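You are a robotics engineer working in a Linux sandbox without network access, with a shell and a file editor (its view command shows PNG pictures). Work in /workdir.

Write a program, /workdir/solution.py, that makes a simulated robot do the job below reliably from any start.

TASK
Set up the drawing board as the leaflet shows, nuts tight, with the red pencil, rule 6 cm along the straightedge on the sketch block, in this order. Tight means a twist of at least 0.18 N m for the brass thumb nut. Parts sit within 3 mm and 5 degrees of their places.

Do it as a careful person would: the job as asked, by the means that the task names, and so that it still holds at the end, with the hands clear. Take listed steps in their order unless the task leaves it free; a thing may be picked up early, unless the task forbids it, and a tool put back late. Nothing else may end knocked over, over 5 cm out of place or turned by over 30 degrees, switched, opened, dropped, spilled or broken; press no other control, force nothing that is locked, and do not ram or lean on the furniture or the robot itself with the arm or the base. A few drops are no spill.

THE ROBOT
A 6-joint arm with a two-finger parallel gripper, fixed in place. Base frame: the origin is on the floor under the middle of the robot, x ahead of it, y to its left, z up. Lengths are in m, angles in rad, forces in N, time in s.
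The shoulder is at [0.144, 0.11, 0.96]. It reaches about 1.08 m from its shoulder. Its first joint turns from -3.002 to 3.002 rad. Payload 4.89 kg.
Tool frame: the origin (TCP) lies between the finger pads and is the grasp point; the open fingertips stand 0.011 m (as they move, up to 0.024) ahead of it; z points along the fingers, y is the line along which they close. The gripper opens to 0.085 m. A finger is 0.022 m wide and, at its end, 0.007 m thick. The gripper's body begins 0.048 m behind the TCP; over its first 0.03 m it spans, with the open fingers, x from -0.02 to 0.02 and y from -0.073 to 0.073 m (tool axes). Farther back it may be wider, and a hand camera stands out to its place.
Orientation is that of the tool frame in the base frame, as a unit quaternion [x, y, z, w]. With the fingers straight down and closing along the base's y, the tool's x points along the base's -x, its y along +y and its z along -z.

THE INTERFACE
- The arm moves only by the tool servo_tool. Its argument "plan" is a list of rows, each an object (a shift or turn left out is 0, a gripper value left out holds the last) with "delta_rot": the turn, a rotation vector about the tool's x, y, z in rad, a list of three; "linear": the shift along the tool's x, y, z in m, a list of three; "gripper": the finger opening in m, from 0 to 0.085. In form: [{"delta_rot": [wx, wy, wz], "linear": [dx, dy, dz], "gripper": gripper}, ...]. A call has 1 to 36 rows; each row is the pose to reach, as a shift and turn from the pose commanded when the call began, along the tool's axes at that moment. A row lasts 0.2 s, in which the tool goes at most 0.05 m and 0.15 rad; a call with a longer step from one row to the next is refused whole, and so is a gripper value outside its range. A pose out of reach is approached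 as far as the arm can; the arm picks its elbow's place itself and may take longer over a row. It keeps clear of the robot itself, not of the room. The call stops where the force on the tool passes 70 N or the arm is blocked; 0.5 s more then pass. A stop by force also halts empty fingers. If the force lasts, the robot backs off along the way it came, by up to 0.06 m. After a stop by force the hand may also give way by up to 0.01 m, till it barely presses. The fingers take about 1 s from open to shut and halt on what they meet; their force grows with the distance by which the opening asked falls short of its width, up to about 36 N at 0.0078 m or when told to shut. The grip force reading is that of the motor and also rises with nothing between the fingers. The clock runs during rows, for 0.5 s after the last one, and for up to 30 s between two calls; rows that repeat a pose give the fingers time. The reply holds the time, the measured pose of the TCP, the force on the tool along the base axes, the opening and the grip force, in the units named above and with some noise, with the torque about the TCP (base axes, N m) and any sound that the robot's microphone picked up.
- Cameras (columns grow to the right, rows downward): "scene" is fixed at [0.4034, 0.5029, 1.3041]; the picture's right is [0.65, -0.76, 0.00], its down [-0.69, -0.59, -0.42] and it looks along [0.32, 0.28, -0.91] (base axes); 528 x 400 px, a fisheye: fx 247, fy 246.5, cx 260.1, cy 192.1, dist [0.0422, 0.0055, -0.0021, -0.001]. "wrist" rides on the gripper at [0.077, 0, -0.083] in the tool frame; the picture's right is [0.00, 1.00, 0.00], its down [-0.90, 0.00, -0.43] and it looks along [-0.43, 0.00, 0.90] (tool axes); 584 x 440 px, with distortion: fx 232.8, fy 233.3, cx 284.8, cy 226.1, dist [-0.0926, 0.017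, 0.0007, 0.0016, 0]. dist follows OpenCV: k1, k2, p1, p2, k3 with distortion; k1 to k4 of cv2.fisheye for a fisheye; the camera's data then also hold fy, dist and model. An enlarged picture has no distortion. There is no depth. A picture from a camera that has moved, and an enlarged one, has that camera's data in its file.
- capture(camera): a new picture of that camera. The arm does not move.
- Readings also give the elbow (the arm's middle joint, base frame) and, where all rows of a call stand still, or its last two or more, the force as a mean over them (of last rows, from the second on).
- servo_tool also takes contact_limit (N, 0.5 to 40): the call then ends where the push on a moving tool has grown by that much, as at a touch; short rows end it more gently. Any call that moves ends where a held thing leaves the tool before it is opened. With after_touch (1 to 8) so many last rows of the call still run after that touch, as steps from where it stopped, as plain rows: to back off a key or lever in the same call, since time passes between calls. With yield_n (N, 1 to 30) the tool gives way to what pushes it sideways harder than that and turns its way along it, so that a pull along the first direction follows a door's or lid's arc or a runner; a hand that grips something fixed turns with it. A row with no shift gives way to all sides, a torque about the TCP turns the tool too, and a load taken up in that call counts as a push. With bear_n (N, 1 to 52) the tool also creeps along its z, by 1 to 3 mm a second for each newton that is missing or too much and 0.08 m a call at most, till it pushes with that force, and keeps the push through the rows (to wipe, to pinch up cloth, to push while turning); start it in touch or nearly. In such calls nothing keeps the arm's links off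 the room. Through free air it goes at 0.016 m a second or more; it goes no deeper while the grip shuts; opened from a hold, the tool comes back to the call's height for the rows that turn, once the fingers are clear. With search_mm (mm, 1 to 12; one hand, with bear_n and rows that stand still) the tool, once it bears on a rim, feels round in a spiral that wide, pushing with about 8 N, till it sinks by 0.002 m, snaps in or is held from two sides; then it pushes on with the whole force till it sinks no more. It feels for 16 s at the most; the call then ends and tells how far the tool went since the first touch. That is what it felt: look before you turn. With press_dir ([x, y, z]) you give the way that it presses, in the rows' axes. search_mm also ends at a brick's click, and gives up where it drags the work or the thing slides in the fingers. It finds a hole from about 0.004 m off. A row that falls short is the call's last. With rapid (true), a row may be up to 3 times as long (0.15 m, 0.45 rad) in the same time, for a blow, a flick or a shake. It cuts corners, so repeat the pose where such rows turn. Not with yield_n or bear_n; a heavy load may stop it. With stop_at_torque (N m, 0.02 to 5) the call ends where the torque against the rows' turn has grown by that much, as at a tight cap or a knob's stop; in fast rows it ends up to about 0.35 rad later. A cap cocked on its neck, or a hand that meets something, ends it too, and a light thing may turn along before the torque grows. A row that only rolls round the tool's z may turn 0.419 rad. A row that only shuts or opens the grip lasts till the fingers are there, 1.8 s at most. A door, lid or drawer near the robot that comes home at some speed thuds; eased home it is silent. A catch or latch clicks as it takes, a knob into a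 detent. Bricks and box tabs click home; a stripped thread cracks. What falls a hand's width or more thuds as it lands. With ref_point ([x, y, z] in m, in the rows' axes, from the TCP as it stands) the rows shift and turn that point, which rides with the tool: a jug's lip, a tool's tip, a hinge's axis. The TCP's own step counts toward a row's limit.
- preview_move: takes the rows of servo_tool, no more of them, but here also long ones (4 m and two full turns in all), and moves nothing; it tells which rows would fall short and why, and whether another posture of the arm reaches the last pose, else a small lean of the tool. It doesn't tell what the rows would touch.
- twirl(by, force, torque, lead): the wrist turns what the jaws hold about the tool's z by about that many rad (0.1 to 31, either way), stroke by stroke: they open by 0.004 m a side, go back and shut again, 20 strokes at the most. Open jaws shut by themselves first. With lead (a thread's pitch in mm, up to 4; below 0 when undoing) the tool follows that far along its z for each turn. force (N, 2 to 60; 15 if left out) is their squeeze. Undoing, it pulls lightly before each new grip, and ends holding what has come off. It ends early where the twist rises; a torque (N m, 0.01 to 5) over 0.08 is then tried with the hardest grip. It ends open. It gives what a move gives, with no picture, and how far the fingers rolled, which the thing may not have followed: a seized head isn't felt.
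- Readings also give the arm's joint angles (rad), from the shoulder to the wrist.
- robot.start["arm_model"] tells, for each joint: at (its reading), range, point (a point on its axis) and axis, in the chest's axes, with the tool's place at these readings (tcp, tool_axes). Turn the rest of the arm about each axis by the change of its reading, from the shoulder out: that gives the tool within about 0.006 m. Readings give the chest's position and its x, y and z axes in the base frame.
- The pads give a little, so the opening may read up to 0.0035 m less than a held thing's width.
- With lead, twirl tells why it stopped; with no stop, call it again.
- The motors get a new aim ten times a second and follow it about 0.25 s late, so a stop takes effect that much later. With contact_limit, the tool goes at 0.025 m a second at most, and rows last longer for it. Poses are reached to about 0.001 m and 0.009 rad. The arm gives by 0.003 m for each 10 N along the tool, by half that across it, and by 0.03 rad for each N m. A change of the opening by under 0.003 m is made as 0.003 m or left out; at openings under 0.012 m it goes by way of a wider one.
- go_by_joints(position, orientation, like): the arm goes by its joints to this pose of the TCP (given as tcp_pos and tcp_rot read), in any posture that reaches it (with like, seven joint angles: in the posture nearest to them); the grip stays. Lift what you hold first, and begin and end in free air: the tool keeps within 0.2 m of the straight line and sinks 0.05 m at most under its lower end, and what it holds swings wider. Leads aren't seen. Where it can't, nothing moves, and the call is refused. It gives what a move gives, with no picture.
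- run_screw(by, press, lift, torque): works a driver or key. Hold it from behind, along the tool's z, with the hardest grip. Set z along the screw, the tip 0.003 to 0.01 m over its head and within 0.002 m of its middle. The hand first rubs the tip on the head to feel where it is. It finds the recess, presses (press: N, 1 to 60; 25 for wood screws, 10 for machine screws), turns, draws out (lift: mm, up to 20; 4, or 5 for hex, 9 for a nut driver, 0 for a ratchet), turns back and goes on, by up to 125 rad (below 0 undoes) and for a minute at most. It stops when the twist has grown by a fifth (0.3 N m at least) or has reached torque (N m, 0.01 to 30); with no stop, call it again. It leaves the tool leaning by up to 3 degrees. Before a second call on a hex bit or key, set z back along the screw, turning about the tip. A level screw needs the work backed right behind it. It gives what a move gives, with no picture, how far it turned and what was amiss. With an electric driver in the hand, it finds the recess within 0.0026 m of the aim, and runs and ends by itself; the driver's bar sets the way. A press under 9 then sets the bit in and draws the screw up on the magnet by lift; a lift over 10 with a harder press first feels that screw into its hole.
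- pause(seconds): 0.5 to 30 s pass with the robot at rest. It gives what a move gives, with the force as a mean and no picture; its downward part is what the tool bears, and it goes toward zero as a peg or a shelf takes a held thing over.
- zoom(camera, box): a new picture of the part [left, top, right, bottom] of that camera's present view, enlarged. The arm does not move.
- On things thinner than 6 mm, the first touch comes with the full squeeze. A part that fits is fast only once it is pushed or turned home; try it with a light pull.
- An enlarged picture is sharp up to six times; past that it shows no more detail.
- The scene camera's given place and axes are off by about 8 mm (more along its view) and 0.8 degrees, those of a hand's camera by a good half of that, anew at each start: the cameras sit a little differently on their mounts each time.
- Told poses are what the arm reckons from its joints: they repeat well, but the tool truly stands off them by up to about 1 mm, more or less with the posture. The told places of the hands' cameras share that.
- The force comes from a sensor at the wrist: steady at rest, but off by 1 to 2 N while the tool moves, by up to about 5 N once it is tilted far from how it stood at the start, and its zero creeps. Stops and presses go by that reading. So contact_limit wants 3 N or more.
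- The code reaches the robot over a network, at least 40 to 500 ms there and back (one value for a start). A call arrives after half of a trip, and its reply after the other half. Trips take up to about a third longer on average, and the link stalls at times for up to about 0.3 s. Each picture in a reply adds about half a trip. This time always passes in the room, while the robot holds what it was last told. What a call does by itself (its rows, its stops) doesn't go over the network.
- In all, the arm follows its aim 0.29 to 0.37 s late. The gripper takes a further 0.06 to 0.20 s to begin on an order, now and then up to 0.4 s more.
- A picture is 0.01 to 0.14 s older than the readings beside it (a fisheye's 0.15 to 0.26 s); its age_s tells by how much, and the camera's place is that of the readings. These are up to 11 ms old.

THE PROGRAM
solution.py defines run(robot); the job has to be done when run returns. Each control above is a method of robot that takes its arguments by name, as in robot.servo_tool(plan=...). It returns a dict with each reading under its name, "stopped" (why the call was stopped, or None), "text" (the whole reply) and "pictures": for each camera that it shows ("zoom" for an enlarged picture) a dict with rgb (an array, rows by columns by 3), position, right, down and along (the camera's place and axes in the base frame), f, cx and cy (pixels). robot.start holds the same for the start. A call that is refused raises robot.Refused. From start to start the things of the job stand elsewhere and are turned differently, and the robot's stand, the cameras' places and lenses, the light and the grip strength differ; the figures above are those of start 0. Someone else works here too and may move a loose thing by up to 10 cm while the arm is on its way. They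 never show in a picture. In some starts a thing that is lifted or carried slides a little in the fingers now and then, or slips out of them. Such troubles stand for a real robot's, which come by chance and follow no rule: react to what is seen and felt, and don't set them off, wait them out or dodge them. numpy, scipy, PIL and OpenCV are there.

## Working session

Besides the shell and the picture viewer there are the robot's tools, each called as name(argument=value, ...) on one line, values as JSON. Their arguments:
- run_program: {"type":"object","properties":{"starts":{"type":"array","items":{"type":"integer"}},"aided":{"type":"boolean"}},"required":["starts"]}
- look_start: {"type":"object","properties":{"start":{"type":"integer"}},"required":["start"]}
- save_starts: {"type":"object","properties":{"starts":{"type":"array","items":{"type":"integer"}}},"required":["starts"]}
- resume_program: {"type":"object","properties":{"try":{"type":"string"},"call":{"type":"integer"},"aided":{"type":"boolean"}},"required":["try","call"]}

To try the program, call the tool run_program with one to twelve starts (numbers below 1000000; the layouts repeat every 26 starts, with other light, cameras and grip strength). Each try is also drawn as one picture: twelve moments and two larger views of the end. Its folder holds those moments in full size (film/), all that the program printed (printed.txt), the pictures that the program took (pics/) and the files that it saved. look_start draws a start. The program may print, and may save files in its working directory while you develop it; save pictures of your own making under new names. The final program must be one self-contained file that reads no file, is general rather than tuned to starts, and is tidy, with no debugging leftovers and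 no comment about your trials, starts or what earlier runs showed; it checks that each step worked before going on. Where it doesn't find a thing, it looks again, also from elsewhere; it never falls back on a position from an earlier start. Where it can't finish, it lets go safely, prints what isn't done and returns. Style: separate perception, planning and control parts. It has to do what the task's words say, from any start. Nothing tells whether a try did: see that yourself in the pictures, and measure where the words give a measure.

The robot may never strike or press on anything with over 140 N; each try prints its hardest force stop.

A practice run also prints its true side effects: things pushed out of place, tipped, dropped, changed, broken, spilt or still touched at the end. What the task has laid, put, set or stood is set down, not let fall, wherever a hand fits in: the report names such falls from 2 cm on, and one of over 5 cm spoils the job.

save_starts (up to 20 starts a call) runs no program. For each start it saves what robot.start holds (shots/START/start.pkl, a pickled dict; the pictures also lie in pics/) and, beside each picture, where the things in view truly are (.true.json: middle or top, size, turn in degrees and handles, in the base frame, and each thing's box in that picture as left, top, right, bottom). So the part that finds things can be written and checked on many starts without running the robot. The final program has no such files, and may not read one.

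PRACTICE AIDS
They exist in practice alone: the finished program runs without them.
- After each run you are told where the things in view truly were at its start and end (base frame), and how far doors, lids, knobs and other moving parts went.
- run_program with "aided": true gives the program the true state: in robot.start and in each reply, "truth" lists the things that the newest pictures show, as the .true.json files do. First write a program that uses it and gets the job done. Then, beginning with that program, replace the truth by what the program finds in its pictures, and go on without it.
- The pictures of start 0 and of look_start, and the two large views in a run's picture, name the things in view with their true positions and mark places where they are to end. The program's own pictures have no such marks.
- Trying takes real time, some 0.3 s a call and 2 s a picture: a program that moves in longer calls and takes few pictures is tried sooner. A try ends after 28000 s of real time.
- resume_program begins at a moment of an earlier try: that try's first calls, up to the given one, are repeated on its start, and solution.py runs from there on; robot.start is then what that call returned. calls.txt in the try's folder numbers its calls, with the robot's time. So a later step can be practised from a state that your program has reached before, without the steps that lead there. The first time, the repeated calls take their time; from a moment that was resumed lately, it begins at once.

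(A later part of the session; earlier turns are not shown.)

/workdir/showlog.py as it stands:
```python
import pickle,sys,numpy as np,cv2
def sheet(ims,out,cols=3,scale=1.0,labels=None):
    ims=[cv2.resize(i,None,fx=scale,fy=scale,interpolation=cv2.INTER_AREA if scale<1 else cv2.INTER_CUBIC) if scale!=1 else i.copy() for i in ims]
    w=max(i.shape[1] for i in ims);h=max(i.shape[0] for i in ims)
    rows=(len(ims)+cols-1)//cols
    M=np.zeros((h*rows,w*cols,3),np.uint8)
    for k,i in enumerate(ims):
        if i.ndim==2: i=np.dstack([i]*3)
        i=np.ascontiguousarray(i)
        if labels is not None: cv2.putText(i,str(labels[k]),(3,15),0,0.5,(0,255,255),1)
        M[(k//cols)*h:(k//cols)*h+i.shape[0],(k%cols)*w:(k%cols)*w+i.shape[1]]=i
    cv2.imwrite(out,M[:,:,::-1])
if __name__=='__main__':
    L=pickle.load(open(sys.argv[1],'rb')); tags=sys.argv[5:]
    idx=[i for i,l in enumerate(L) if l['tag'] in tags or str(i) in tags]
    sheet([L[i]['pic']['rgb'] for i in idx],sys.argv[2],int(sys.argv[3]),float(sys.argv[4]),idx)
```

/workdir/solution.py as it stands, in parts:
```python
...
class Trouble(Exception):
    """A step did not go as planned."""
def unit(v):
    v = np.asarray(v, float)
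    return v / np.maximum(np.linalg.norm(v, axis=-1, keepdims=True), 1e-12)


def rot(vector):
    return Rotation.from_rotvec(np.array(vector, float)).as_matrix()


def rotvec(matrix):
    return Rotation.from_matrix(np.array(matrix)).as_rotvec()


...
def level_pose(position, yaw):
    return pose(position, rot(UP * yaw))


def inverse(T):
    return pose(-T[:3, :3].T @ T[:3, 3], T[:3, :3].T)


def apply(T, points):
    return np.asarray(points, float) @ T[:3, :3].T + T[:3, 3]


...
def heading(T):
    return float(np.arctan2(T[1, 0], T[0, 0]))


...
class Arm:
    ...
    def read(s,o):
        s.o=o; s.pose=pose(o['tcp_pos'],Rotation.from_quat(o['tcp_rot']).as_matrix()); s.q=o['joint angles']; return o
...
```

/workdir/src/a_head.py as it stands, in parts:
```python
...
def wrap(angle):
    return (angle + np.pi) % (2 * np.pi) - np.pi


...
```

View /workdir/tmp/a.png

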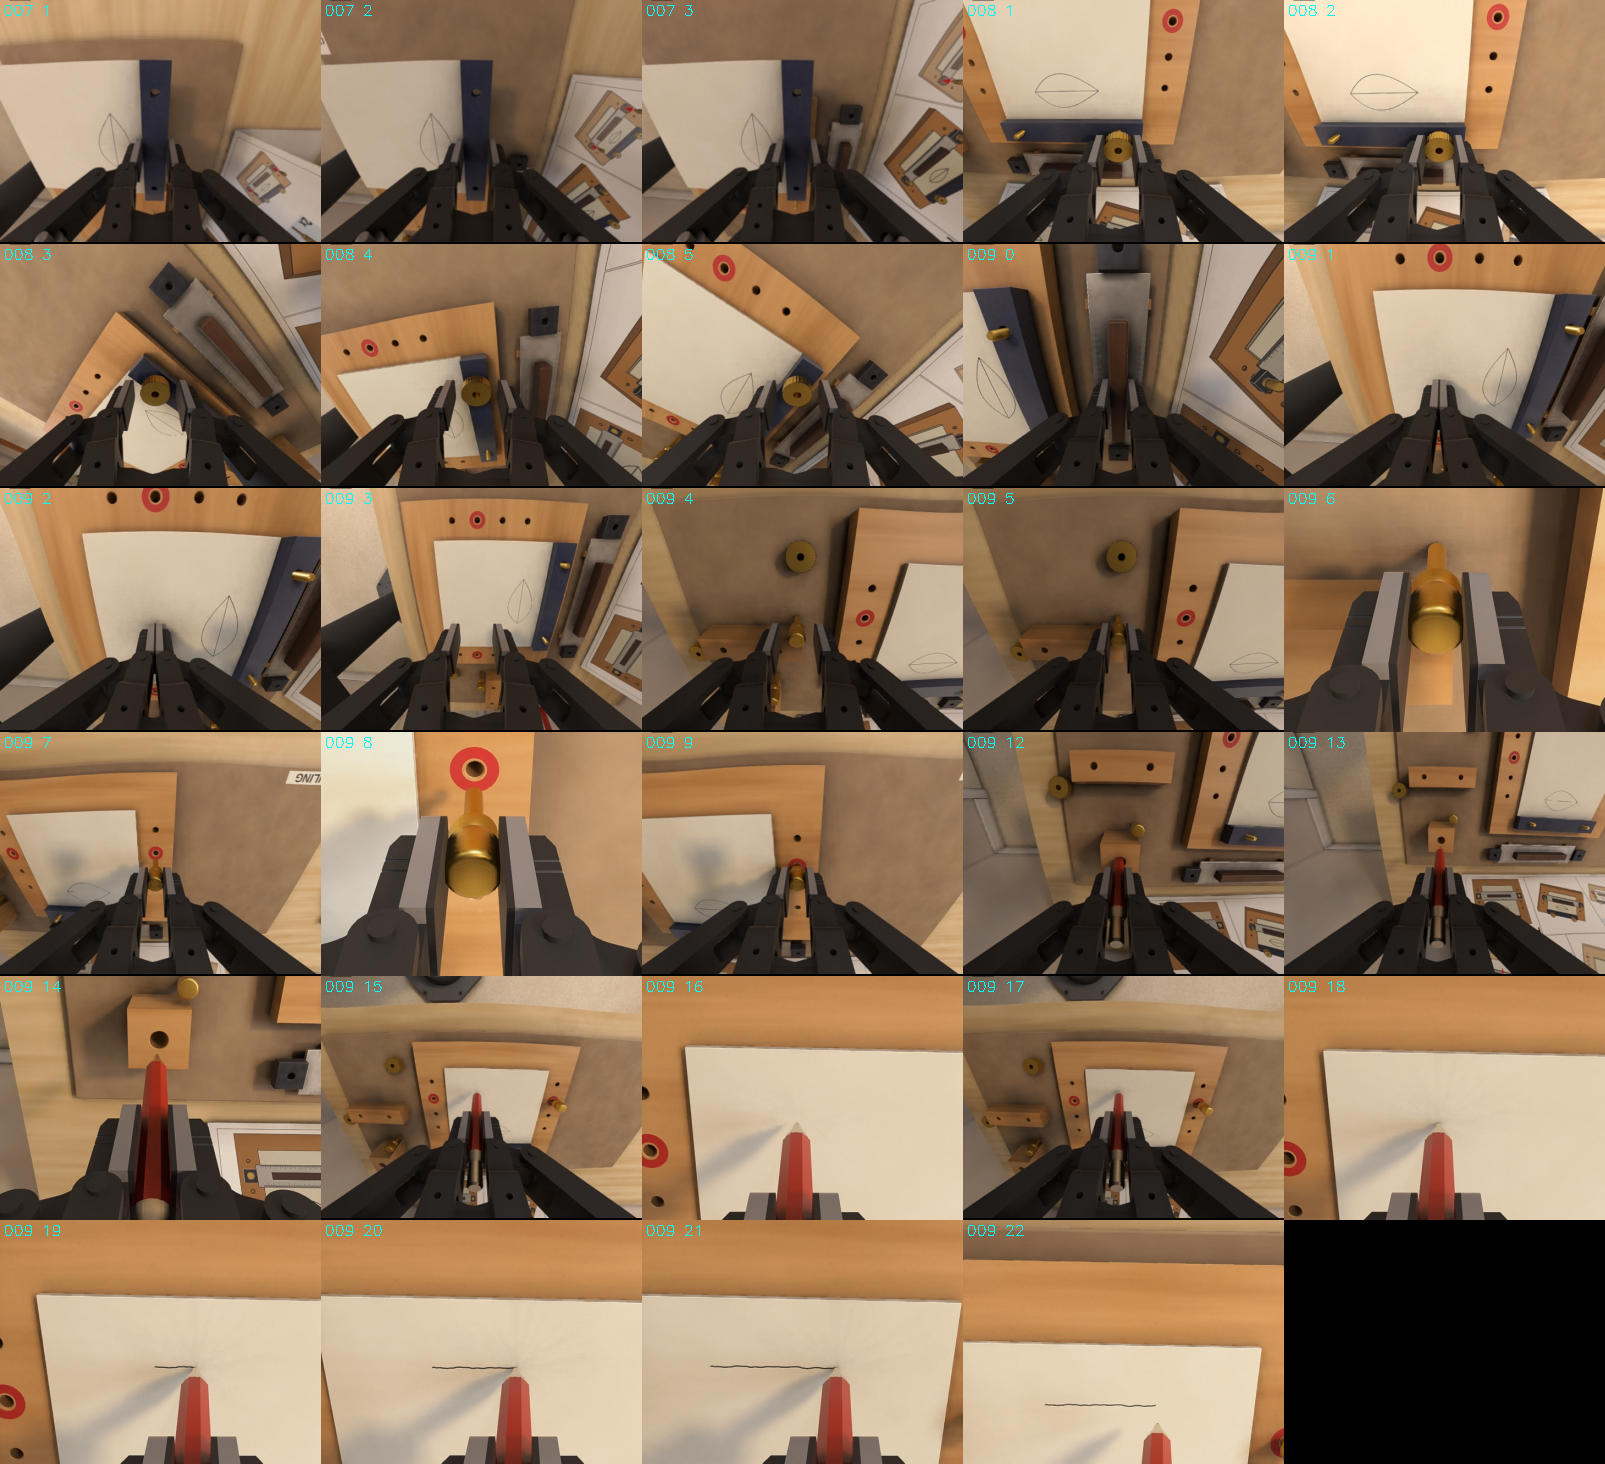

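```bash
cd /workdir && cat > src/c_see.py <<'E'


# ======================================================================================
# Perception
# ======================================================================================

class Eye:
    """How the wrist camera differs from what is told of it: its seat and its colour cast."""

    def __init__(self):
        self.seat = np.eye(4)
        self.gains = np.ones(3)


class View:
    """One picture of the wrist camera, with the hand as it stood."""

    def __init__(self, picture, eye, tool, opening):
        self.rgb, self.eye, self.tool, self.opening = picture['rgb'], eye, tool, opening
        left, _, right = np.linalg.svd(np.array([picture[k] for k in ('right', 'down', 'along')]).T)
        self.told = pose(picture['position'], left @ right)
        self.focal = np.array([picture['f'], picture.get('fy', picture['f'])])
        self.middle = np.array([picture['cx'], picture['cy']])
        self.distortion = np.array(picture.get('dist', np.zeros(5)), float)
        self.size = np.array(self.rgb.shape[1::-1])

    @property
    def pose(self):
        return self.told @ self.eye.seat

    def flat(self, points):
        """Points of the room on the plane one unit ahead of the camera."""
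        q = apply(inverse(self.pose), points)
        return q[..., :2] / np.maximum(q[..., 2:], 0.005)

    def bend(self, flat):
        k1, k2, p1, p2, k3 = self.distortion
        flat = flat / np.maximum(1, np.linalg.norm(flat, axis=-1, keepdims=True) / 3)
        x, y = flat[..., 0], flat[..., 1]
        r2 = x * x + y * y
        scale = 1 + r2 * (k1 + r2 * (k2 + r2 * k3))
        bent = np.stack([x * scale + 2 * p1 * x * y + p2 * (r2 + 2 * x * x),
                         y * scale + 2 * p2 * x * y + p1 * (r2 + 2 * y * y)], -1)
        return bent * self.focal + self.middle

    def unbend(self, pixels):
        flat = (np.asarray(pixels, float) - self.middle) / self.focal
        for _ in range(12 if self.distortion.any() else 0):
            flat = flat + (pixels - self.bend(flat)) / self.focal
        return flat

    def project(self, points):
        return self.bend(self.flat(points))

    def rays(self, flat):
        return unit(np.concatenate([flat, np.ones_like(flat[..., :1])], -1)) @ self.pose[:3, :3].T

    def on_level(self, flat, height):
        rays, origin = self.rays(flat), self.pose[:3, 3]
        return origin + rays * (height - origin[2]) / np.minimum(rays[..., 2:], -0.05)

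    def frames(self, pixels, border=0):
        return np.all((pixels >= border) & (pixels <= self.size - 1 - border), axis=-1)

    def sample(self, image, points):
        """The image's values at points of the room."""
        pixels = self.project(points).astype(np.float32)
        grid = pixels.reshape(-1, pixels.shape[-2], 2)
        values = cv2.remap(image, grid, None, cv2.INTER_LINEAR, borderMode=cv2.BORDER_REPLICATE)
        return values.reshape(pixels.shape[:-1] + image.shape[2:])

    def colours(self):
        """The picture with less grain and without the colour cast."""
        return cv2.GaussianBlur(self.rgb.astype(np.float32), (0, 0), 1.0) * self.eye.gains.astype(np.float32)


def outlines(mask, least=8):
    found, _ = cv2.findContours(mask.astype(np.uint8), cv2.RETR_EXTERNAL, cv2.CHAIN_APPROX_NONE)
    return [c[:, 0].astype(float) for c in found if len(c) >= least]


def fit_circle(points):
    """The middle, radius and scatter of a circle through points on a level."""
    mean = points[:, :2].mean(0)
    p = points[:, :2] - mean
    s = np.linalg.lstsq(np.c_[2 * p, np.ones(len(p))], (p ** 2).sum(1), rcond=None)[0]
    radii = np.linalg.norm(p - s[:2], axis=1)
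    return mean + s[:2], radii.mean(), radii.std()


def ring_outlines(view):
    """Outlines of the round red marks with a darker middle."""
    colours = view.colours() + 4
    redness = np.log(colours[..., 0] * colours[..., 2] / colours[..., 1] ** 2)
    usual = np.median(redness[colours[..., 0] > 60])
    rings = []
    for outline in outlines((redness > usual + 0.4) & (colours[..., 0] > 1.7 * colours[..., 1]), 16):
        flat = view.unbend(outline)
        middle, radius, scatter = fit_circle(view.on_level(flat, view.pose[2, 3] - 1))
        u, v = outline.mean(0).round().astype(int)
        rim = colours[outline[:, 1].astype(int), outline[:, 0].astype(int), 0].mean()
        if scatter < 0.12 * radius and colours[v, u, 0] < 0.8 * rim and view.frames(outline, 2).all():
            rings.append(flat)
    return rings


def ring_pair(view):
    """The outlines of the board's two red rings and the height that their spacing implies."""
    best, least = None, 0.35
    for pair in itertools.combinations(ring_outlines(view), 2):
        (a, size_a, _), (b, size_b, _) = (fit_circle(view.on_level(o, view.pose[2, 3] - 1)) for o in pair)
        drop = 2 * LUG_OFFSET / np.linalg.norm(a - b)
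        misfit = max(abs(size * drop / RING_RADIUS - 1) for size in (size_a, size_b))
        if misfit < least:
            best, least = (pair, view.pose[2, 3] - drop), misfit
    return best


def calibrate(eye, views):
    """Finds the camera's seat from views of the rings. Gives the rings' middles and the misfit."""
    pairs = [(view, ring_pair(view)) for view in views]
    pairs = [(view, *found) for view, found in pairs if found]
    if len(pairs) < 4:
        raise Trouble('the red rings are in too few pictures')

    def middles(view, pair, height):
        return np.array([fit_circle(view.on_level(o, height))[0] for o in pair])

    first = middles(*pairs[0])
    pairs = [(view, pair if (middles(view, pair, h)[0] - first.mean(0)) @ (first[0] - first[1]) > 0
              else pair[::-1], h) for view, pair, h in pairs]

    def misfit(x):
        eye.seat = pose(x[:3], rot(x[3:6]))
        along = LUG_OFFSET * np.array([np.cos(x[9]), np.sin(x[9])])
        errors = [middles(view, pair, x[8]) - [x[6:8] + along, x[6:8] - along] for view, pair, _ in pairs]
        return np.r_[np.ravel(errors) / 0.0002, x[:3] / 0.005, x[3:6] / 0.015]

    across = first[0] - first[1]
    guess = np.r_[np.zeros(6), first.mean(0), pairs[0][2], np.arctan2(across[1], across[0])]
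    x = least_squares(misfit, guess, x_scale=0.001, loss='soft_l1', f_scale=2).x
    scatter = 0.0002 * np.sqrt(np.mean(misfit(x)[:-6] ** 2))
    return level_pose(x[6:9], x[9] - np.pi / 2), scatter
E
cat > src/b_kit.py <<'E'

LUG_OFFSET=0.103
RING_RADIUS=0.0093
E
cat > build.py <<'E'
import glob,sys
def source(dev=False):
    s=''.join(open(f).read() for f in sorted(glob.glob('/workdir/src/[a-h]_*.py')))
    if dev: s+=open('/workdir/src/z_dev.py').read()
    return s
if __name__=='__main__':
    open('/workdir/solution.py','w').write(source('dev' in sys.argv))
E
cat > off.py <<'E'
import pickle,time,sys
from build import source
open('/workdir/tmp/sol.py','w').write(source())
sys.path.insert(0,'/workdir/tmp')
from sol import *
import sol
from showlog import sheet
np.set_printoptions(precision=4,suppress=True,linewidth=160)
def load(s): return pickle.load(open(f'/workdir/runs/011_start{s}/log.pkl','rb'))
def V(l,eye):
    T=l['T'] if 'T' in l else pose(l['p'],l['R'])
    return View(l['pic'],eye,T,l['w'])
def tr(l,name): return [t for t in l['truth'] if t['name']==name]
E
cat > t1.py <<'E'
from off import *
for s in range(1,13):
    L=load(s); eye=Eye()
    o=ring_pair(V(L[0],eye))
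    out=[]
    for tag in ['cal','calz']:
        eye=Eye(); vs=[V(l,eye) for l in L if l['tag']==tag]
        n=sum(ring_pair(v) is not None for v in vs)
        try:
            B,sc=calibrate(eye,vs)
            print(s,tag,n,B[:3,3],round(np.degrees(heading(B))%180,2),round(sc*1000,2),eye.seat[:3,3]*1000,rotvec(eye.seat[:3,:3])*1000, o and round(o[1],3))
        except Trouble as e: print(s,tag,n,e,o and o[1])
E
python3 t1.py
```

```text
1 cal 5 [0.6953 0.24   0.7604] 0.04 0.11 [2.7456 2.2049 2.3311] [6.5128 1.6275 6.5725] None
1 calz 3 the red rings are in too few pictures None
2 cal 5 [0.5447 0.3398 0.7598] 179.84 0.1 [ 3.6372 -5.7732  2.4267] [ 1.6974 -3.3595 -1.2697] 0.766
2 calz 3 the red rings are in too few pictures 0.7659084785753468
3 cal 5 [0.6955 0.3392 0.7597] 179.74 0.12 [ 0.2749  3.4397 -9.9482] [-6.5444  1.5794  6.4296] None
3 calz 3 the red rings are in too few pictures None
4 cal 5 [0.6944 0.29   0.7593] 179.62 0.1 [-1.9045 -1.2419 -1.1307] [-3.1136  0.4386  9.0386] None
4 calz 3 the red rings are in too few pictures None
5 cal 5 [0.6955 0.2405 0.7594] 179.56 0.09 [0.5333 1.7919 1.8817] [-0.2704 -0.6606 -8.2674] None
5 calz 3 the red rings are in too few pictures None
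6 cal 5 [0.6949 0.1883 0.759 ] 179.96 0.13 [ 2.6174  0.3055 -3.0955] [-9.8996 -6.0892  0.8373] None
6 calz 3 the red rings are in too few pictures None
7 cal 5 [0.5948 0.2898 0.7596] 179.89 0.11 [ -1.6977   0.2359 -15.2001] [ 2.7545 -0.1877  0.8134] None
7 calz 5 [0.5948 0.2899 0.7595] 179.96 0.07 [ -2.5964   0.327  -14.7066] [4.8226 2.1275 0.4039] None
8 cal 5 [0.5455 0.2407 0.7602] 179.85 0.08 [ 2.2834  6.4416 10.7548] [-4.8471 -5.4298 -0.897 ] 0.766
8 calz 3 the red rings are in too few pictures 0.7662727007824822
9 cal 5 [0.6954 0.3402 0.7597] 0.06 0.15 [-4.335  -0.5359 -8.1222] [ 2.8507  1.1706 -2.0925] None
9 calz 5 [0.6954 0.3401 0.7594] 0.08 0.07 [-4.5552 -1.3403 -7.739 ] [ 1.7909  0.9356 -2.257 ] None
10 cal 5 [0.6965 0.2398 0.7602] 0.22 0.15 [  3.9012  -0.7505 -15.3121] [-0.9602  5.4833 -4.5403] None
10 calz 5 [0.6964 0.2398 0.7602] 0.2 0.11 [  3.6191  -0.9318 -14.9397] [ 0.1378  5.3541 -4.3149] None
11 cal 5 [0.5952 0.2403 0.7593] 179.94 0.1 [ 2.2534  1.799  -3.1924] [  2.3574  -1.9323 -13.8428] None
11 calz 3 the red rings are in too few pictures None
12 cal 5 [0.5949 0.3903 0.7604] 0.03 0.14 [ 2.8433 -2.2953 -3.3943] [-2.7025  0.3141 -6.2527] None
12 calz 3 the red rings are in too few pictures None
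```

```bash
cd /workdir && cat > t2.py <<'E'
from off import *
ims=[];lab=[]
for s in range(1,13):
    L=load(s); eye=Eye(); B,sc=calibrate(eye,[V(l,eye) for l in L if l['tag']=='cal'])
    yaw=heading(B); B=level_pose(B[:3,3],wrap(2*yaw)/2)
    v=V(L[0],eye); c=v.colours()+4
    red=np.log(c[...,0]*c[...,2]/c[...,1]**2); usual=np.median(red[c[...,0]>60])
    u=v.project(apply(B,[[0,0.103,0],[0,-0.103,0]])).round().astype(int)
    print(s,'usual',round(usual,2),[round(float(red[b-3:b+4,a-3:a+4].max()),2) for a,b in u],[round(float((c[...,0]/c[...,1])[b-3:b+4,a-3:a+4].max()),2) for a,b in u],end=' ')
    # colour stats
    def stat(v,P): return np.median(v.sample(v.colours(),np.array(P)),0)
    g=np.array([[x,y,0] for x in np.linspace(-.06,.08,8) for y in np.linspace(-.07,.07,8)])
    bs=[stat(V(l,eye),apply(B,g)) for l in L if l['tag'] in('cal','over')]
    b=np.median(bs,0)
    print('board',np.round([x[1] for x in bs]),np.round([x[0]/x[1] for x in bs],2),np.round([x[2]/x[1] for x in bs],2))
    t=tr(L[11],'sketch block')[0]; T=level_pose(t['centre'],np.radians(t['yaw']))
    v=V(L[11],eye)
    paper=stat(v,apply(T,[[x,y,-0.003] for x in np.linspace(-.06,.06,5) for y in np.linspace(-.07,0,5)]))
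    spine=stat(v,apply(T,[[x,0.073,0.008] for x in np.linspace(-.04,.04,9)]))
    v=V(L[1],eye)
    lug=stat(v,apply(B,[[0.177+x,sg*(0.103+y),-0.002] for x in(-.008,.008) for y in (-.008,.008) for sg in(1,-1)]))
    han=stat(v,apply(B,[[0.177,y,0.008] for y in np.linspace(-.04,.04,9)]))
    mat=stat(v,apply(B,[[-0.05,y,-0.02] for y in np.linspace(-.25,-.15,9)]))
    fin=np.median(v.colours()[400:430,100:150].reshape(-1,3),0)
    f=lambda c:(round(float(c[1]/b[1]),2),round(float(np.log(c[0]/c[1]*b[1]/b[0])),2),round(float(np.log(c[2]/c[1]*b[1]/b[2])),2))
    print('    paper',f(paper),'spine',f(spine),'lug',f(lug),'handle',f(han),'mat',f(mat),'fin',f(fin))
E
python3 t2.py
```

```text
1 usual 0.01 [0.46, 0.4] [2.66, 2.5] board [ 94. 100.  96. 104.  95. 100.] [1.58 1.58 1.57 1.57 1.57 1.56] [0.57 0.57 0.57 0.58 0.58 0.58]
    paper (1.81, -0.28, 0.39) spine (0.4, -0.36, 0.77) lug (0.32, -0.21, 0.45) handle (0.41, 0.04, 0.18) mat (0.84, -0.12, 0.2) fin (0.32, -0.26, 0.49)
2 usual -0.02 [0.57, 0.51] [2.54, 2.5] board [115. 108. 120. 110. 105. 114.] [1.56 1.57 1.57 1.56 1.56 1.56] [0.58 0.57 0.57 0.57 0.58 0.57]
    paper (1.69, -0.29, 0.39) spine (0.45, -0.36, 0.75) lug (0.28, -0.23, 0.42) handle (0.38, 0.04, 0.15) mat (0.74, -0.11, 0.18) fin (0.27, -0.26, 0.44)
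3 usual -0.01 [0.52, 0.44] [2.8, 2.63] board [113. 105. 107. 127. 112. 118.] [1.58 1.59 1.59 1.58 1.59 1.57] [0.56 0.55 0.55 0.57 0.56 0.56]
    paper (1.71, -0.28, 0.38) spine (0.41, -0.34, 0.74) lug (0.3, -0.22, 0.47) handle (0.38, 0.06, 0.14) mat (0.81, -0.09, 0.18) fin (1.16, -0.29, 0.48)
4 usual -0.03 [0.37, 0.36] [2.01, 1.97] board [147. 148. 119. 155. 126. 145.] [1.29 1.29 1.32 1.29 1.31 1.29] [0.67 0.67 0.66 0.67 0.67 0.67]
    paper (1.37, -0.25, 0.37) spine (0.34, -0.36, 0.74) lug (0.38, -0.23, 0.47) handle (0.45, 0.04, 0.23) mat (0.76, -0.09, 0.2) fin (0.48, -0.31, 0.51)
5 usual -0.0 [0.44, 0.54] [2.45, 2.59] board [102.  97.  91. 105.  98. 103.] [1.51 1.52 1.52 1.51 1.5  1.51] [0.6  0.61 0.6  0.62 0.61 0.61]
    paper (1.78, -0.29, 0.38) spine (0.42, -0.36, 0.78) lug (0.32, -0.24, 0.47) handle (0.38, 0.03, 0.17) mat (0.77, -0.13, 0.17) fin (0.34, -0.29, 0.48)
6 usual -0.0 [0.43, 0.4] [2.44, 2.26] board [118. 128. 117. 121. 124. 128.] [1.46 1.45 1.45 1.45 1.44 1.45] [0.62 0.63 0.62 0.63 0.63 0.63]
    paper (1.81, -0.27, 0.37) spine (0.49, -0.32, 0.67) lug (0.33, -0.22, 0.42) handle (0.42, 0.05, 0.16) mat (0.77, -0.11, 0.2) fin (0.39, -0.21, 0.37)
7 usual -0.02 [0.44, 0.44] [2.35, 2.27] board [ 99. 100. 104. 100. 107. 104.] [1.45 1.45 1.45 1.45 1.44 1.44] [0.61 0.61 0.62 0.62 0.62 0.61]
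    paper (1.92, -0.28, 0.37) spine (0.48, -0.37, 0.72) lug (0.33, -0.25, 0.47) handle (0.4, 0.03, 0.17) mat (0.79, -0.12, 0.19) fin (1.17, -0.26, 0.41)
8 usual -0.06 [0.54, 0.48] [2.37, 2.41] board [131. 118. 116. 116. 120. 124.] [1.43 1.44 1.45 1.44 1.43 1.44] [0.58 0.58 0.58 0.58 0.59 0.58]
    paper (1.62, -0.28, 0.38) spine (0.4, -0.32, 0.72) lug (0.29, -0.21, 0.46) handle (0.38, 0.07, 0.16) mat (0.75, -0.07, 0.17) fin (0.29, -0.25, 0.46)
9 usual -0.04 [0.47, 0.51] [2.34, 2.49] board [101. 105. 105.  94. 107. 103.] [1.47 1.47 1.48 1.48 1.46 1.47] [0.59 0.58 0.58 0.58 0.6  0.58]
    paper (1.77, -0.29, 0.4) spine (0.5, -0.36, 0.7) lug (0.3, -0.24, 0.46) handle (0.4, 0.06, 0.15) mat (0.77, -0.1, 0.2) fin (0.28, -0.2, 0.35)
10 usual -0.03 [0.43, 0.42] [2.33, 2.36] board [111. 107. 113. 111. 104. 102.] [1.47 1.47 1.46 1.47 1.47 1.47] [0.59 0.59 0.6  0.6  0.6  0.59]
    paper (1.63, -0.28, 0.38) spine (0.36, -0.34, 0.76) lug (0.31, -0.24, 0.48) handle (0.41, 0.05, 0.17) mat (0.78, -0.1, 0.19) fin (1.17, -0.25, 0.42)
11 usual -0.03 [0.51, 0.41] [2.44, 2.33] board [ 95. 110. 110. 105. 107. 117.] [1.49 1.49 1.48 1.48 1.48 1.48] [0.59 0.6  0.59 0.6  0.6  0.6 ]
    paper (1.56, -0.28, 0.37) spine (0.36, -0.35, 0.73) lug (0.34, -0.24, 0.46) handle (0.43, 0.03, 0.16) mat (0.8, -0.12, 0.19) fin (0.52, -0.24, 0.4)
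12 usual -0.08 [0.44, 0.41] [2.59, 2.45] board [143. 136. 128. 142. 145. 130.] [1.46 1.47 1.47 1.46 1.46 1.46] [0.56 0.55 0.55 0.55 0.56 0.55]
    paper (1.34, -0.26, 0.42) spine (0.35, -0.33, 0.79) lug (0.29, -0.2, 0.49) handle (0.38, 0.11, 0.13) mat (0.66, -0.08, 0.22) fin (0.28, -0.29, 0.53)
```

```bash
cd /workdir && cat > t3.py <<'E'
from off import *
def wb(eye,vs,B):
    g=apply(B,[[x,y,0] for x in np.linspace(-.06,.08,8) for y in np.linspace(-.07,.07,8)])
    eye.gains=np.ones(3); b=np.median([np.median(v.sample(v.colours(),g),0) for v in vs],0)
    eye.gains=np.exp([0.28,0,-0.42])*b[1]/b
def show(v):
    c=v.colours()+3; l=np.log(c); blue=l[...,2]-l[...,0]
    cm=lambda x:cv2.applyColorMap(np.clip(x*255,0,255).astype(np.uint8),cv2.COLORMAP_TURBO)[...,::-1]
    ref=np.median(c[...,1][blue<-0.25])
    return [np.clip(c*1.2,0,255).astype(np.uint8),cm((blue+0.8)/1.3),cm(c[...,1]/ref/1.5)]
ims=[]
for s in [1,4,12]:
    L=load(s); eye=Eye(); vs=[V(l,eye) for l in L if l['tag']=='cal']; B,sc=calibrate(eye,vs); B=level_pose(B[:3,3],0); wb(eye,vs,B)
    ims+=[cv2.resize(i[60:280,60:300],None,fx=2,fy=2)[:440,:480] for i in show(vs[3])]
L=pickle.load(open('runs/004_start0/log.pkl','rb')); eye=Eye(); vs=[V(l,eye) for l in L if l['tag']=='cal']; B,sc=calibrate(eye,vs); B=level_pose(B[:3,3],0); wb(eye,vs,B)
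for i in [33,38]: ims+=[x[:440,50:530] for x in show(V(L[i],eye))]
sheet(ims,'tmp/a.png',3,0.75)
E
python3 t3.py
```

```text
(no output)
```

View /workdir/tmp/a.png

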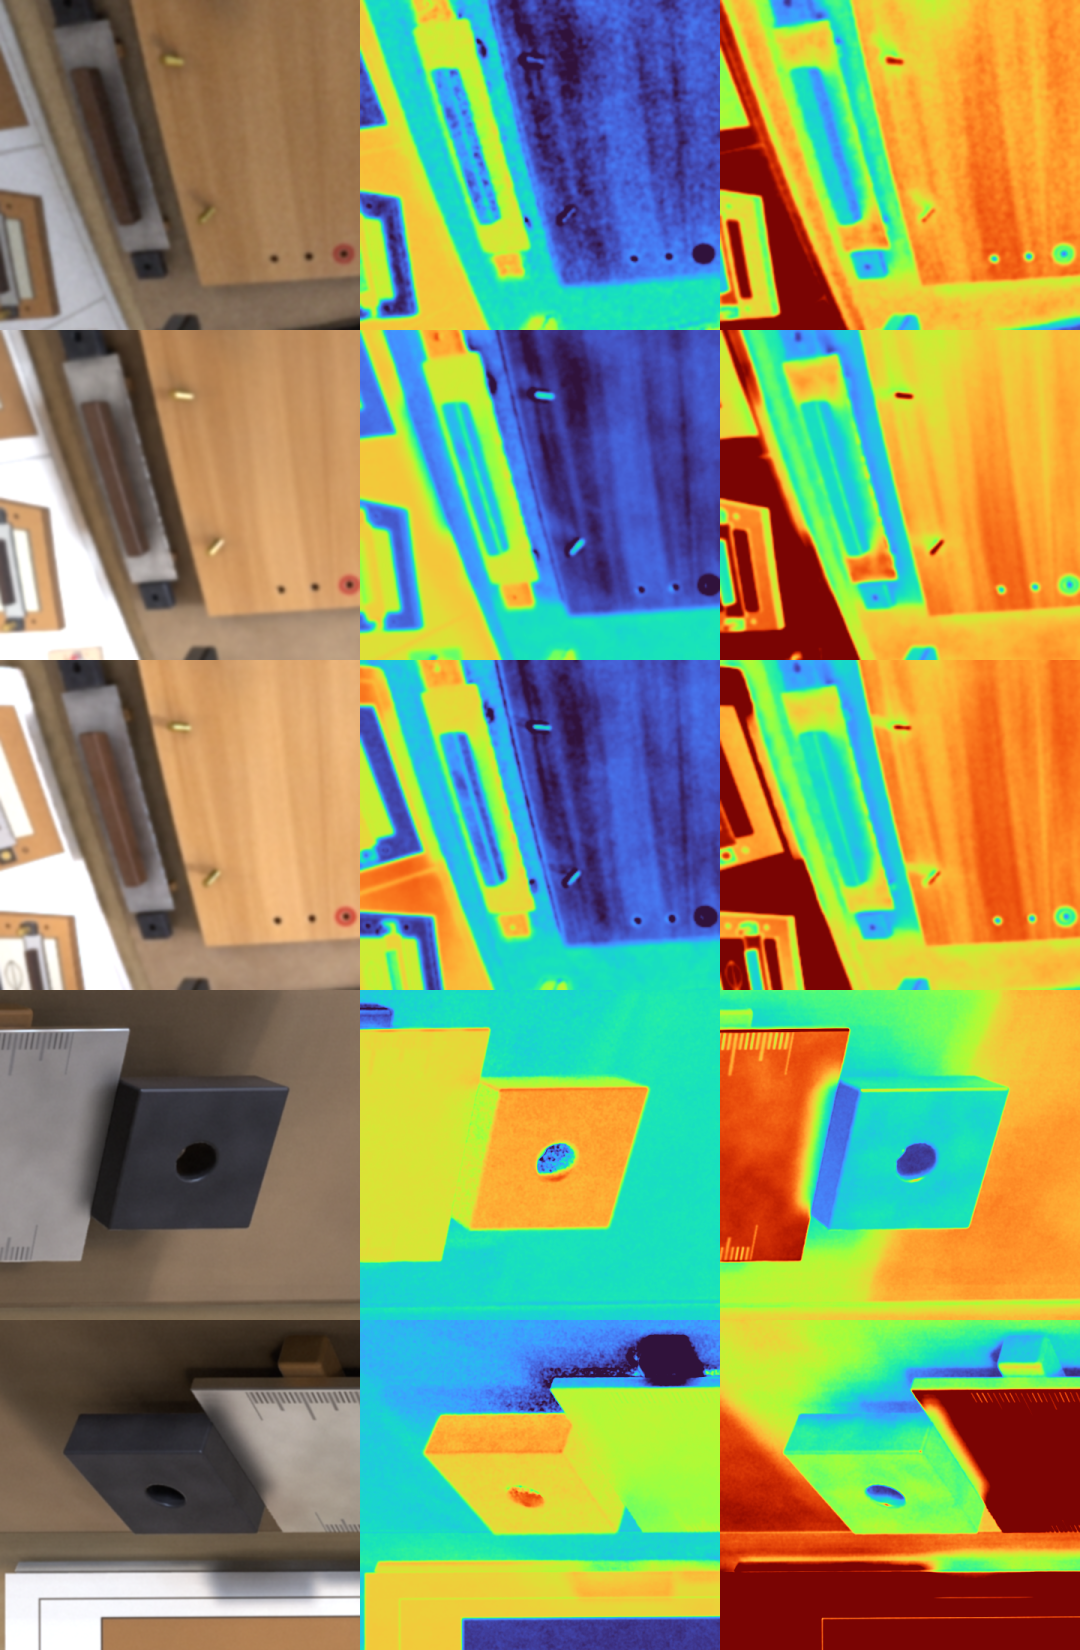

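```bash
cd /workdir && python3 - <<'E'
import pickle,numpy as np
s=pickle.load(open('shots/0/start.pkl','rb'))
print({k:v for k,v in s.items() if k not in('pictures','text','arm_model')})
print(s['arm_model'])
print({k:v for k,v in s['pictures']['wrist'].items() if k!='rgb'})
for i in range(13):
    s=pickle.load(open(f'shots/{i}/start.pkl','rb')); print(i,s['tcp_pos'],s['chest position'],np.round(s['joint angles'],2), s['arm_model']['joints'][0]['point'] if isinstance(s['arm_model'],dict) and 'joints' in s['arm_model'] else '')
names={}
for k in range(1,13):
    L=pickle.load(open(f'runs/011_start{k}/log.pkl','rb'))
    for l in L:
        for t in l['truth']: names.setdefault(t['name'],{})[k]=t
for n,d in names.items(): print(n,len(d),list(d.values())[0]['size'],list(d.values())[0].get('foot_top_z'))
for k in range(1,13):
    b=names['beech drawing board'][k]['centre']; print(k,b[:2],[(n[:8],np.round(np.array(names[n][k]['centre'][:2])-b[:2],3).tolist(),names[n][k]['yaw']) for n in names if k in names[n] and ('leaflet' in n or 'towel' in n or 'cloth' in n or 'sketch' in n)])
E
```

```text
{'stopped': None, 'time': 0.0, 'tcp_pos': [0.5385, -0.197, 1.0374], 'tcp_rot': [-0.001, 1.0, 0.0, 0.0], 'wrist_force': [0.0, 0.0, 0.0], 'ft_torque': [0.0, 0.0, 0.0], 'grip_width': 0.0852, 'grasp_force': 0.1, 'joint angles': [-0.653, 0.052, 0.0, 1.789, 1.841, 1.571, -0.654], 'elbow': [0.082, -0.0079, 1.384], 'chest position': [-0.0001, 0.0001, 0.9601], 'chest axes': [[1.0, 0.0, 0.0], [0.0, 1.0, 0.0], [0.0, 0.0, 1.0]]}
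{'at': [-0.65206, 0.05201, 0.0, 1.78966, 1.84132, 1.57097, -0.6538], 'range': [[-2.96706, 2.96706], [-1.65806, 1.95477], [0.0, 0.0], [0.03491, 2.86234], [-1.15192, 4.76475], [-2.96706, 2.96706], [-3.05433, 3.05433]], 'point': [[0.06, 0.0, 0.0], [0.1438, 0.1097, 0.0], [0.1438, 0.1097, 0.0], [0.0818, -0.0078, 0.4244], [0.382, -0.2371, 0.3196], [0.4591, -0.1361, 0.3196], [0.5385, -0.1968, 0.2195]], 'axis': [[0.0, 0.0, 1.0], [0.6069, 0.7948, 0.0], [0.0, 0.0, 0.0], [0.6069, 0.7948, 0.0], [-0.6069, -0.7948, 0.0], [-0.7948, 0.6069, 0.0004], [-0.0004, 0.0, -1.0]], 'slides': [False, False, False, False, False, False, False], 'tcp': [0.5385, -0.1968, 0.0775], 'tool_axes': [[-1.0, -0.0016, 0.0004], [-0.0016, 1.0, 0.0], [-0.0004, 0.0, -1.0]]}
{'position': array([ 0.4616, -0.1967,  1.1208]), 'right': array([-0.0013,  1.    ,  0.0013]), 'down': array([9.027e-01, 5.000e-04, 4.303e-01]), 'along': array([ 0.4303,  0.0017, -0.9027]), 'f': 232.8, 'cx': 284.8, 'cy': 226.1, 'fy': 233.3, 'dist': array([-0.0926,  0.017 ,  0.0007,  0.0016,  0.    ]), 'model': 'radial', 'age_s': 0.042}
0 [0.5385, -0.197, 1.0374] [-0.0001, 0.0001, 0.9601] [-0.65  0.05  0.    1.79  1.84  1.57 -0.65] 
1 [0.3874, 0.2355, 1.088] [0.0, 0.0, 0.96] [ 0.29 -0.26  0.    1.94  1.68  1.57  0.28] 
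2 [0.577, 0.0533, 1.0885] [0.0, 0.0001, 0.9599] [-0.16  0.03  0.    1.68  1.71  1.57 -0.16] 
3 [0.2607, 0.4021, 1.0385] [-0.0001, 0.0, 0.96] [ 0.81 -0.12  0.    1.95  1.83  1.57  0.81] 
4 [0.5484, 0.1574, 1.0715] [0.0, 0.0001, 0.9601] [0.05 0.02 0.   1.73 1.75 1.57 0.05] 
5 [0.5477, 0.2452, 1.0652] [0.0001, 0.0001, 0.9601] [0.22 0.1  0.   1.66 1.76 1.57 0.22] 
6 [0.3834, 0.2036, 1.0478] [0.0002, 0.0, 0.9599] [ 0.2  -0.3   0.    2.07  1.76  1.57  0.21] 
7 [0.4672, 0.2656, 1.0402] [-0.0, -0.0002, 0.9599] [ 0.3  -0.03  0.    1.86  1.84  1.57  0.3 ] 
8 [0.591, -0.0787, 0.9879] [-0.0001, -0.0, 0.96] [-0.4   0.14  0.    1.83  1.97  1.57 -0.4 ] 
9 [0.4039, 0.2552, 1.0764] [0.0, 0.0001, 0.96] [ 0.32 -0.19  0.    1.92  1.72  1.57  0.32] 
10 [0.4591, -0.203, 1.0027] [-0.0001, 0.0, 0.96] [-0.77 -0.09  0.    2.03  1.94  1.57 -0.78] 
11 [0.4704, -0.0349, 1.0362] [0.0001, -0.0001, 0.9599] [-0.42 -0.22  0.    2.04  1.82  1.57 -0.42] 
12 [0.185, 0.4146, 0.9816] [-0.0001, 0.0002, 0.96] [ 0.96 -0.11  0.    2.1   1.99  1.57  0.96] 
sketch block 12 [0.16, 0.17, 0.016] [0.739, 0.755]
steel straightedge 12 [0.232, 0.044, 0.02] [0.747, 0.767]
brass peg 12 [0.015, 0.015, 0.045] [0.739, 0.784]
brass thumb nut 12 [0.026, 0.026, 0.015] [0.739, 0.754]
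red pencil 12 [0.011, 0.011, 0.145] [0.743, 0.888]
beech drawing board 12 [0.25, 0.22, 0.047] [0.739, 0.786]
ruling kit board 12 [0.66, 0.32, 0.064] [0.73, 0.794]
drawing board leaflet 12 [0.42, 0.193, 0.265] [0.73, 0.995]Traceback (most recent call last):
  File "<stdin>", line 13, in <module>
KeyError: 'size'
```

```bash
cd /workdir && python3 - <<'E'
import pickle,numpy as np
names={}
for k in range(1,13):
    L=pickle.load(open(f'runs/011_start{k}/log.pkl','rb'))
    for l in L:
        for t in l['truth']: names.setdefault(t['name'],{})[k]=t
for n,d in list(names.items())[8:]: print(n,len(d),list(d.values())[0])
for k in range(1,13):
    b=names['beech drawing board'][k]['centre']; print(k,b[:2],[(n[:8],np.round(np.array(names[n][k]['centre'][:2])-b[:2],3).tolist(),names[n][k].get('yaw')) for n in names if k in names[n] and 'centre' in names[n][k] and ('leaflet' in n or 'towel' in n or 'cloth' in n or 'sketch' in n)])
E
python3 showlog.py runs/004_start0/log.pkl tmp/a.png 3 0.9 53 54 55 58 61 62
```

```text
striped cloth 12 {'name': 'striped cloth', 'centre': [0.765, 0.763, 0.757], 'corners': [[0.829, 0.841, 0.736], [0.638, 0.782, 0.742], [0.675, 0.645, 0.73], [0.896, 0.754, 0.739]], 'top_z': 0.797, 'own_corners': [[0.864, 0.811, 0.748], [0.896, 0.766, 0.744], [0.675, 0.645, 0.73], [0.669, 0.814, 0.73]], 'lies_open': 0.29}
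1 [0.715, 0.24] [('sketch b', [-0.029, 0.279], -171.0), ('drawing ', [0.318, 0.042], -89.0), ('striped ', [0.05, 0.523], None)]
2 [0.565, 0.34] [('sketch b', [0.02, 0.283], 12.0), ('drawing ', [0.313, 0.015], -91.0), ('striped ', [0.05, 0.523], None)]
3 [0.715, 0.34] [('sketch b', [-0.047, 0.28], -59.0), ('drawing ', [0.317, 0.012], -90.0), ('striped ', [0.05, 0.523], None)]
4 [0.715, 0.29] [('sketch b', [-0.01, 0.304], -99.0), ('drawing ', [0.312, 0.023], -90.0), ('striped ', [0.05, 0.523], None)]
5 [0.715, 0.24] [('sketch b', [-0.011, 0.231], 87.0), ('drawing ', [0.313, 0.03], -90.0), ('striped ', [0.05, 0.523], None)]
6 [0.715, 0.19] [('sketch b', [0.094, 0.271], -101.0), ('drawing ', [0.318, 0.005], -90.0), ('striped ', [0.05, 0.523], None)]
7 [0.615, 0.29] [('sketch b', [0.024, 0.303], -101.0), ('drawing ', [0.308, 0.037], -90.0), ('striped ', [0.05, 0.523], None)]
8 [0.565, 0.24] [('sketch b', [0.045, 0.247], -109.0), ('drawing ', [0.317, 0.043], -90.0), ('striped ', [0.05, 0.523], None)]
9 [0.715, 0.34] [('sketch b', [0.094, 0.279], -90.0), ('drawing ', [0.313, 0.03], -90.0), ('striped ', [0.05, 0.523], None)]
10 [0.715, 0.24] [('sketch b', [0.0, 0.291], 178.0), ('drawing ', [0.313, 0.03], -90.0), ('striped ', [0.05, 0.523], None)]
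11 [0.615, 0.24] [('sketch b', [0.015, 0.255], -90.0), ('drawing ', [0.313, 0.03], -90.0), ('striped ', [0.05, 0.523], None)]
12 [0.615, 0.39] [('sketch b', [-0.047, 0.291], -177.0), ('drawing ', [0.315, 0.096], -90.0), ('striped ', [0.05, 0.523], None)]
```

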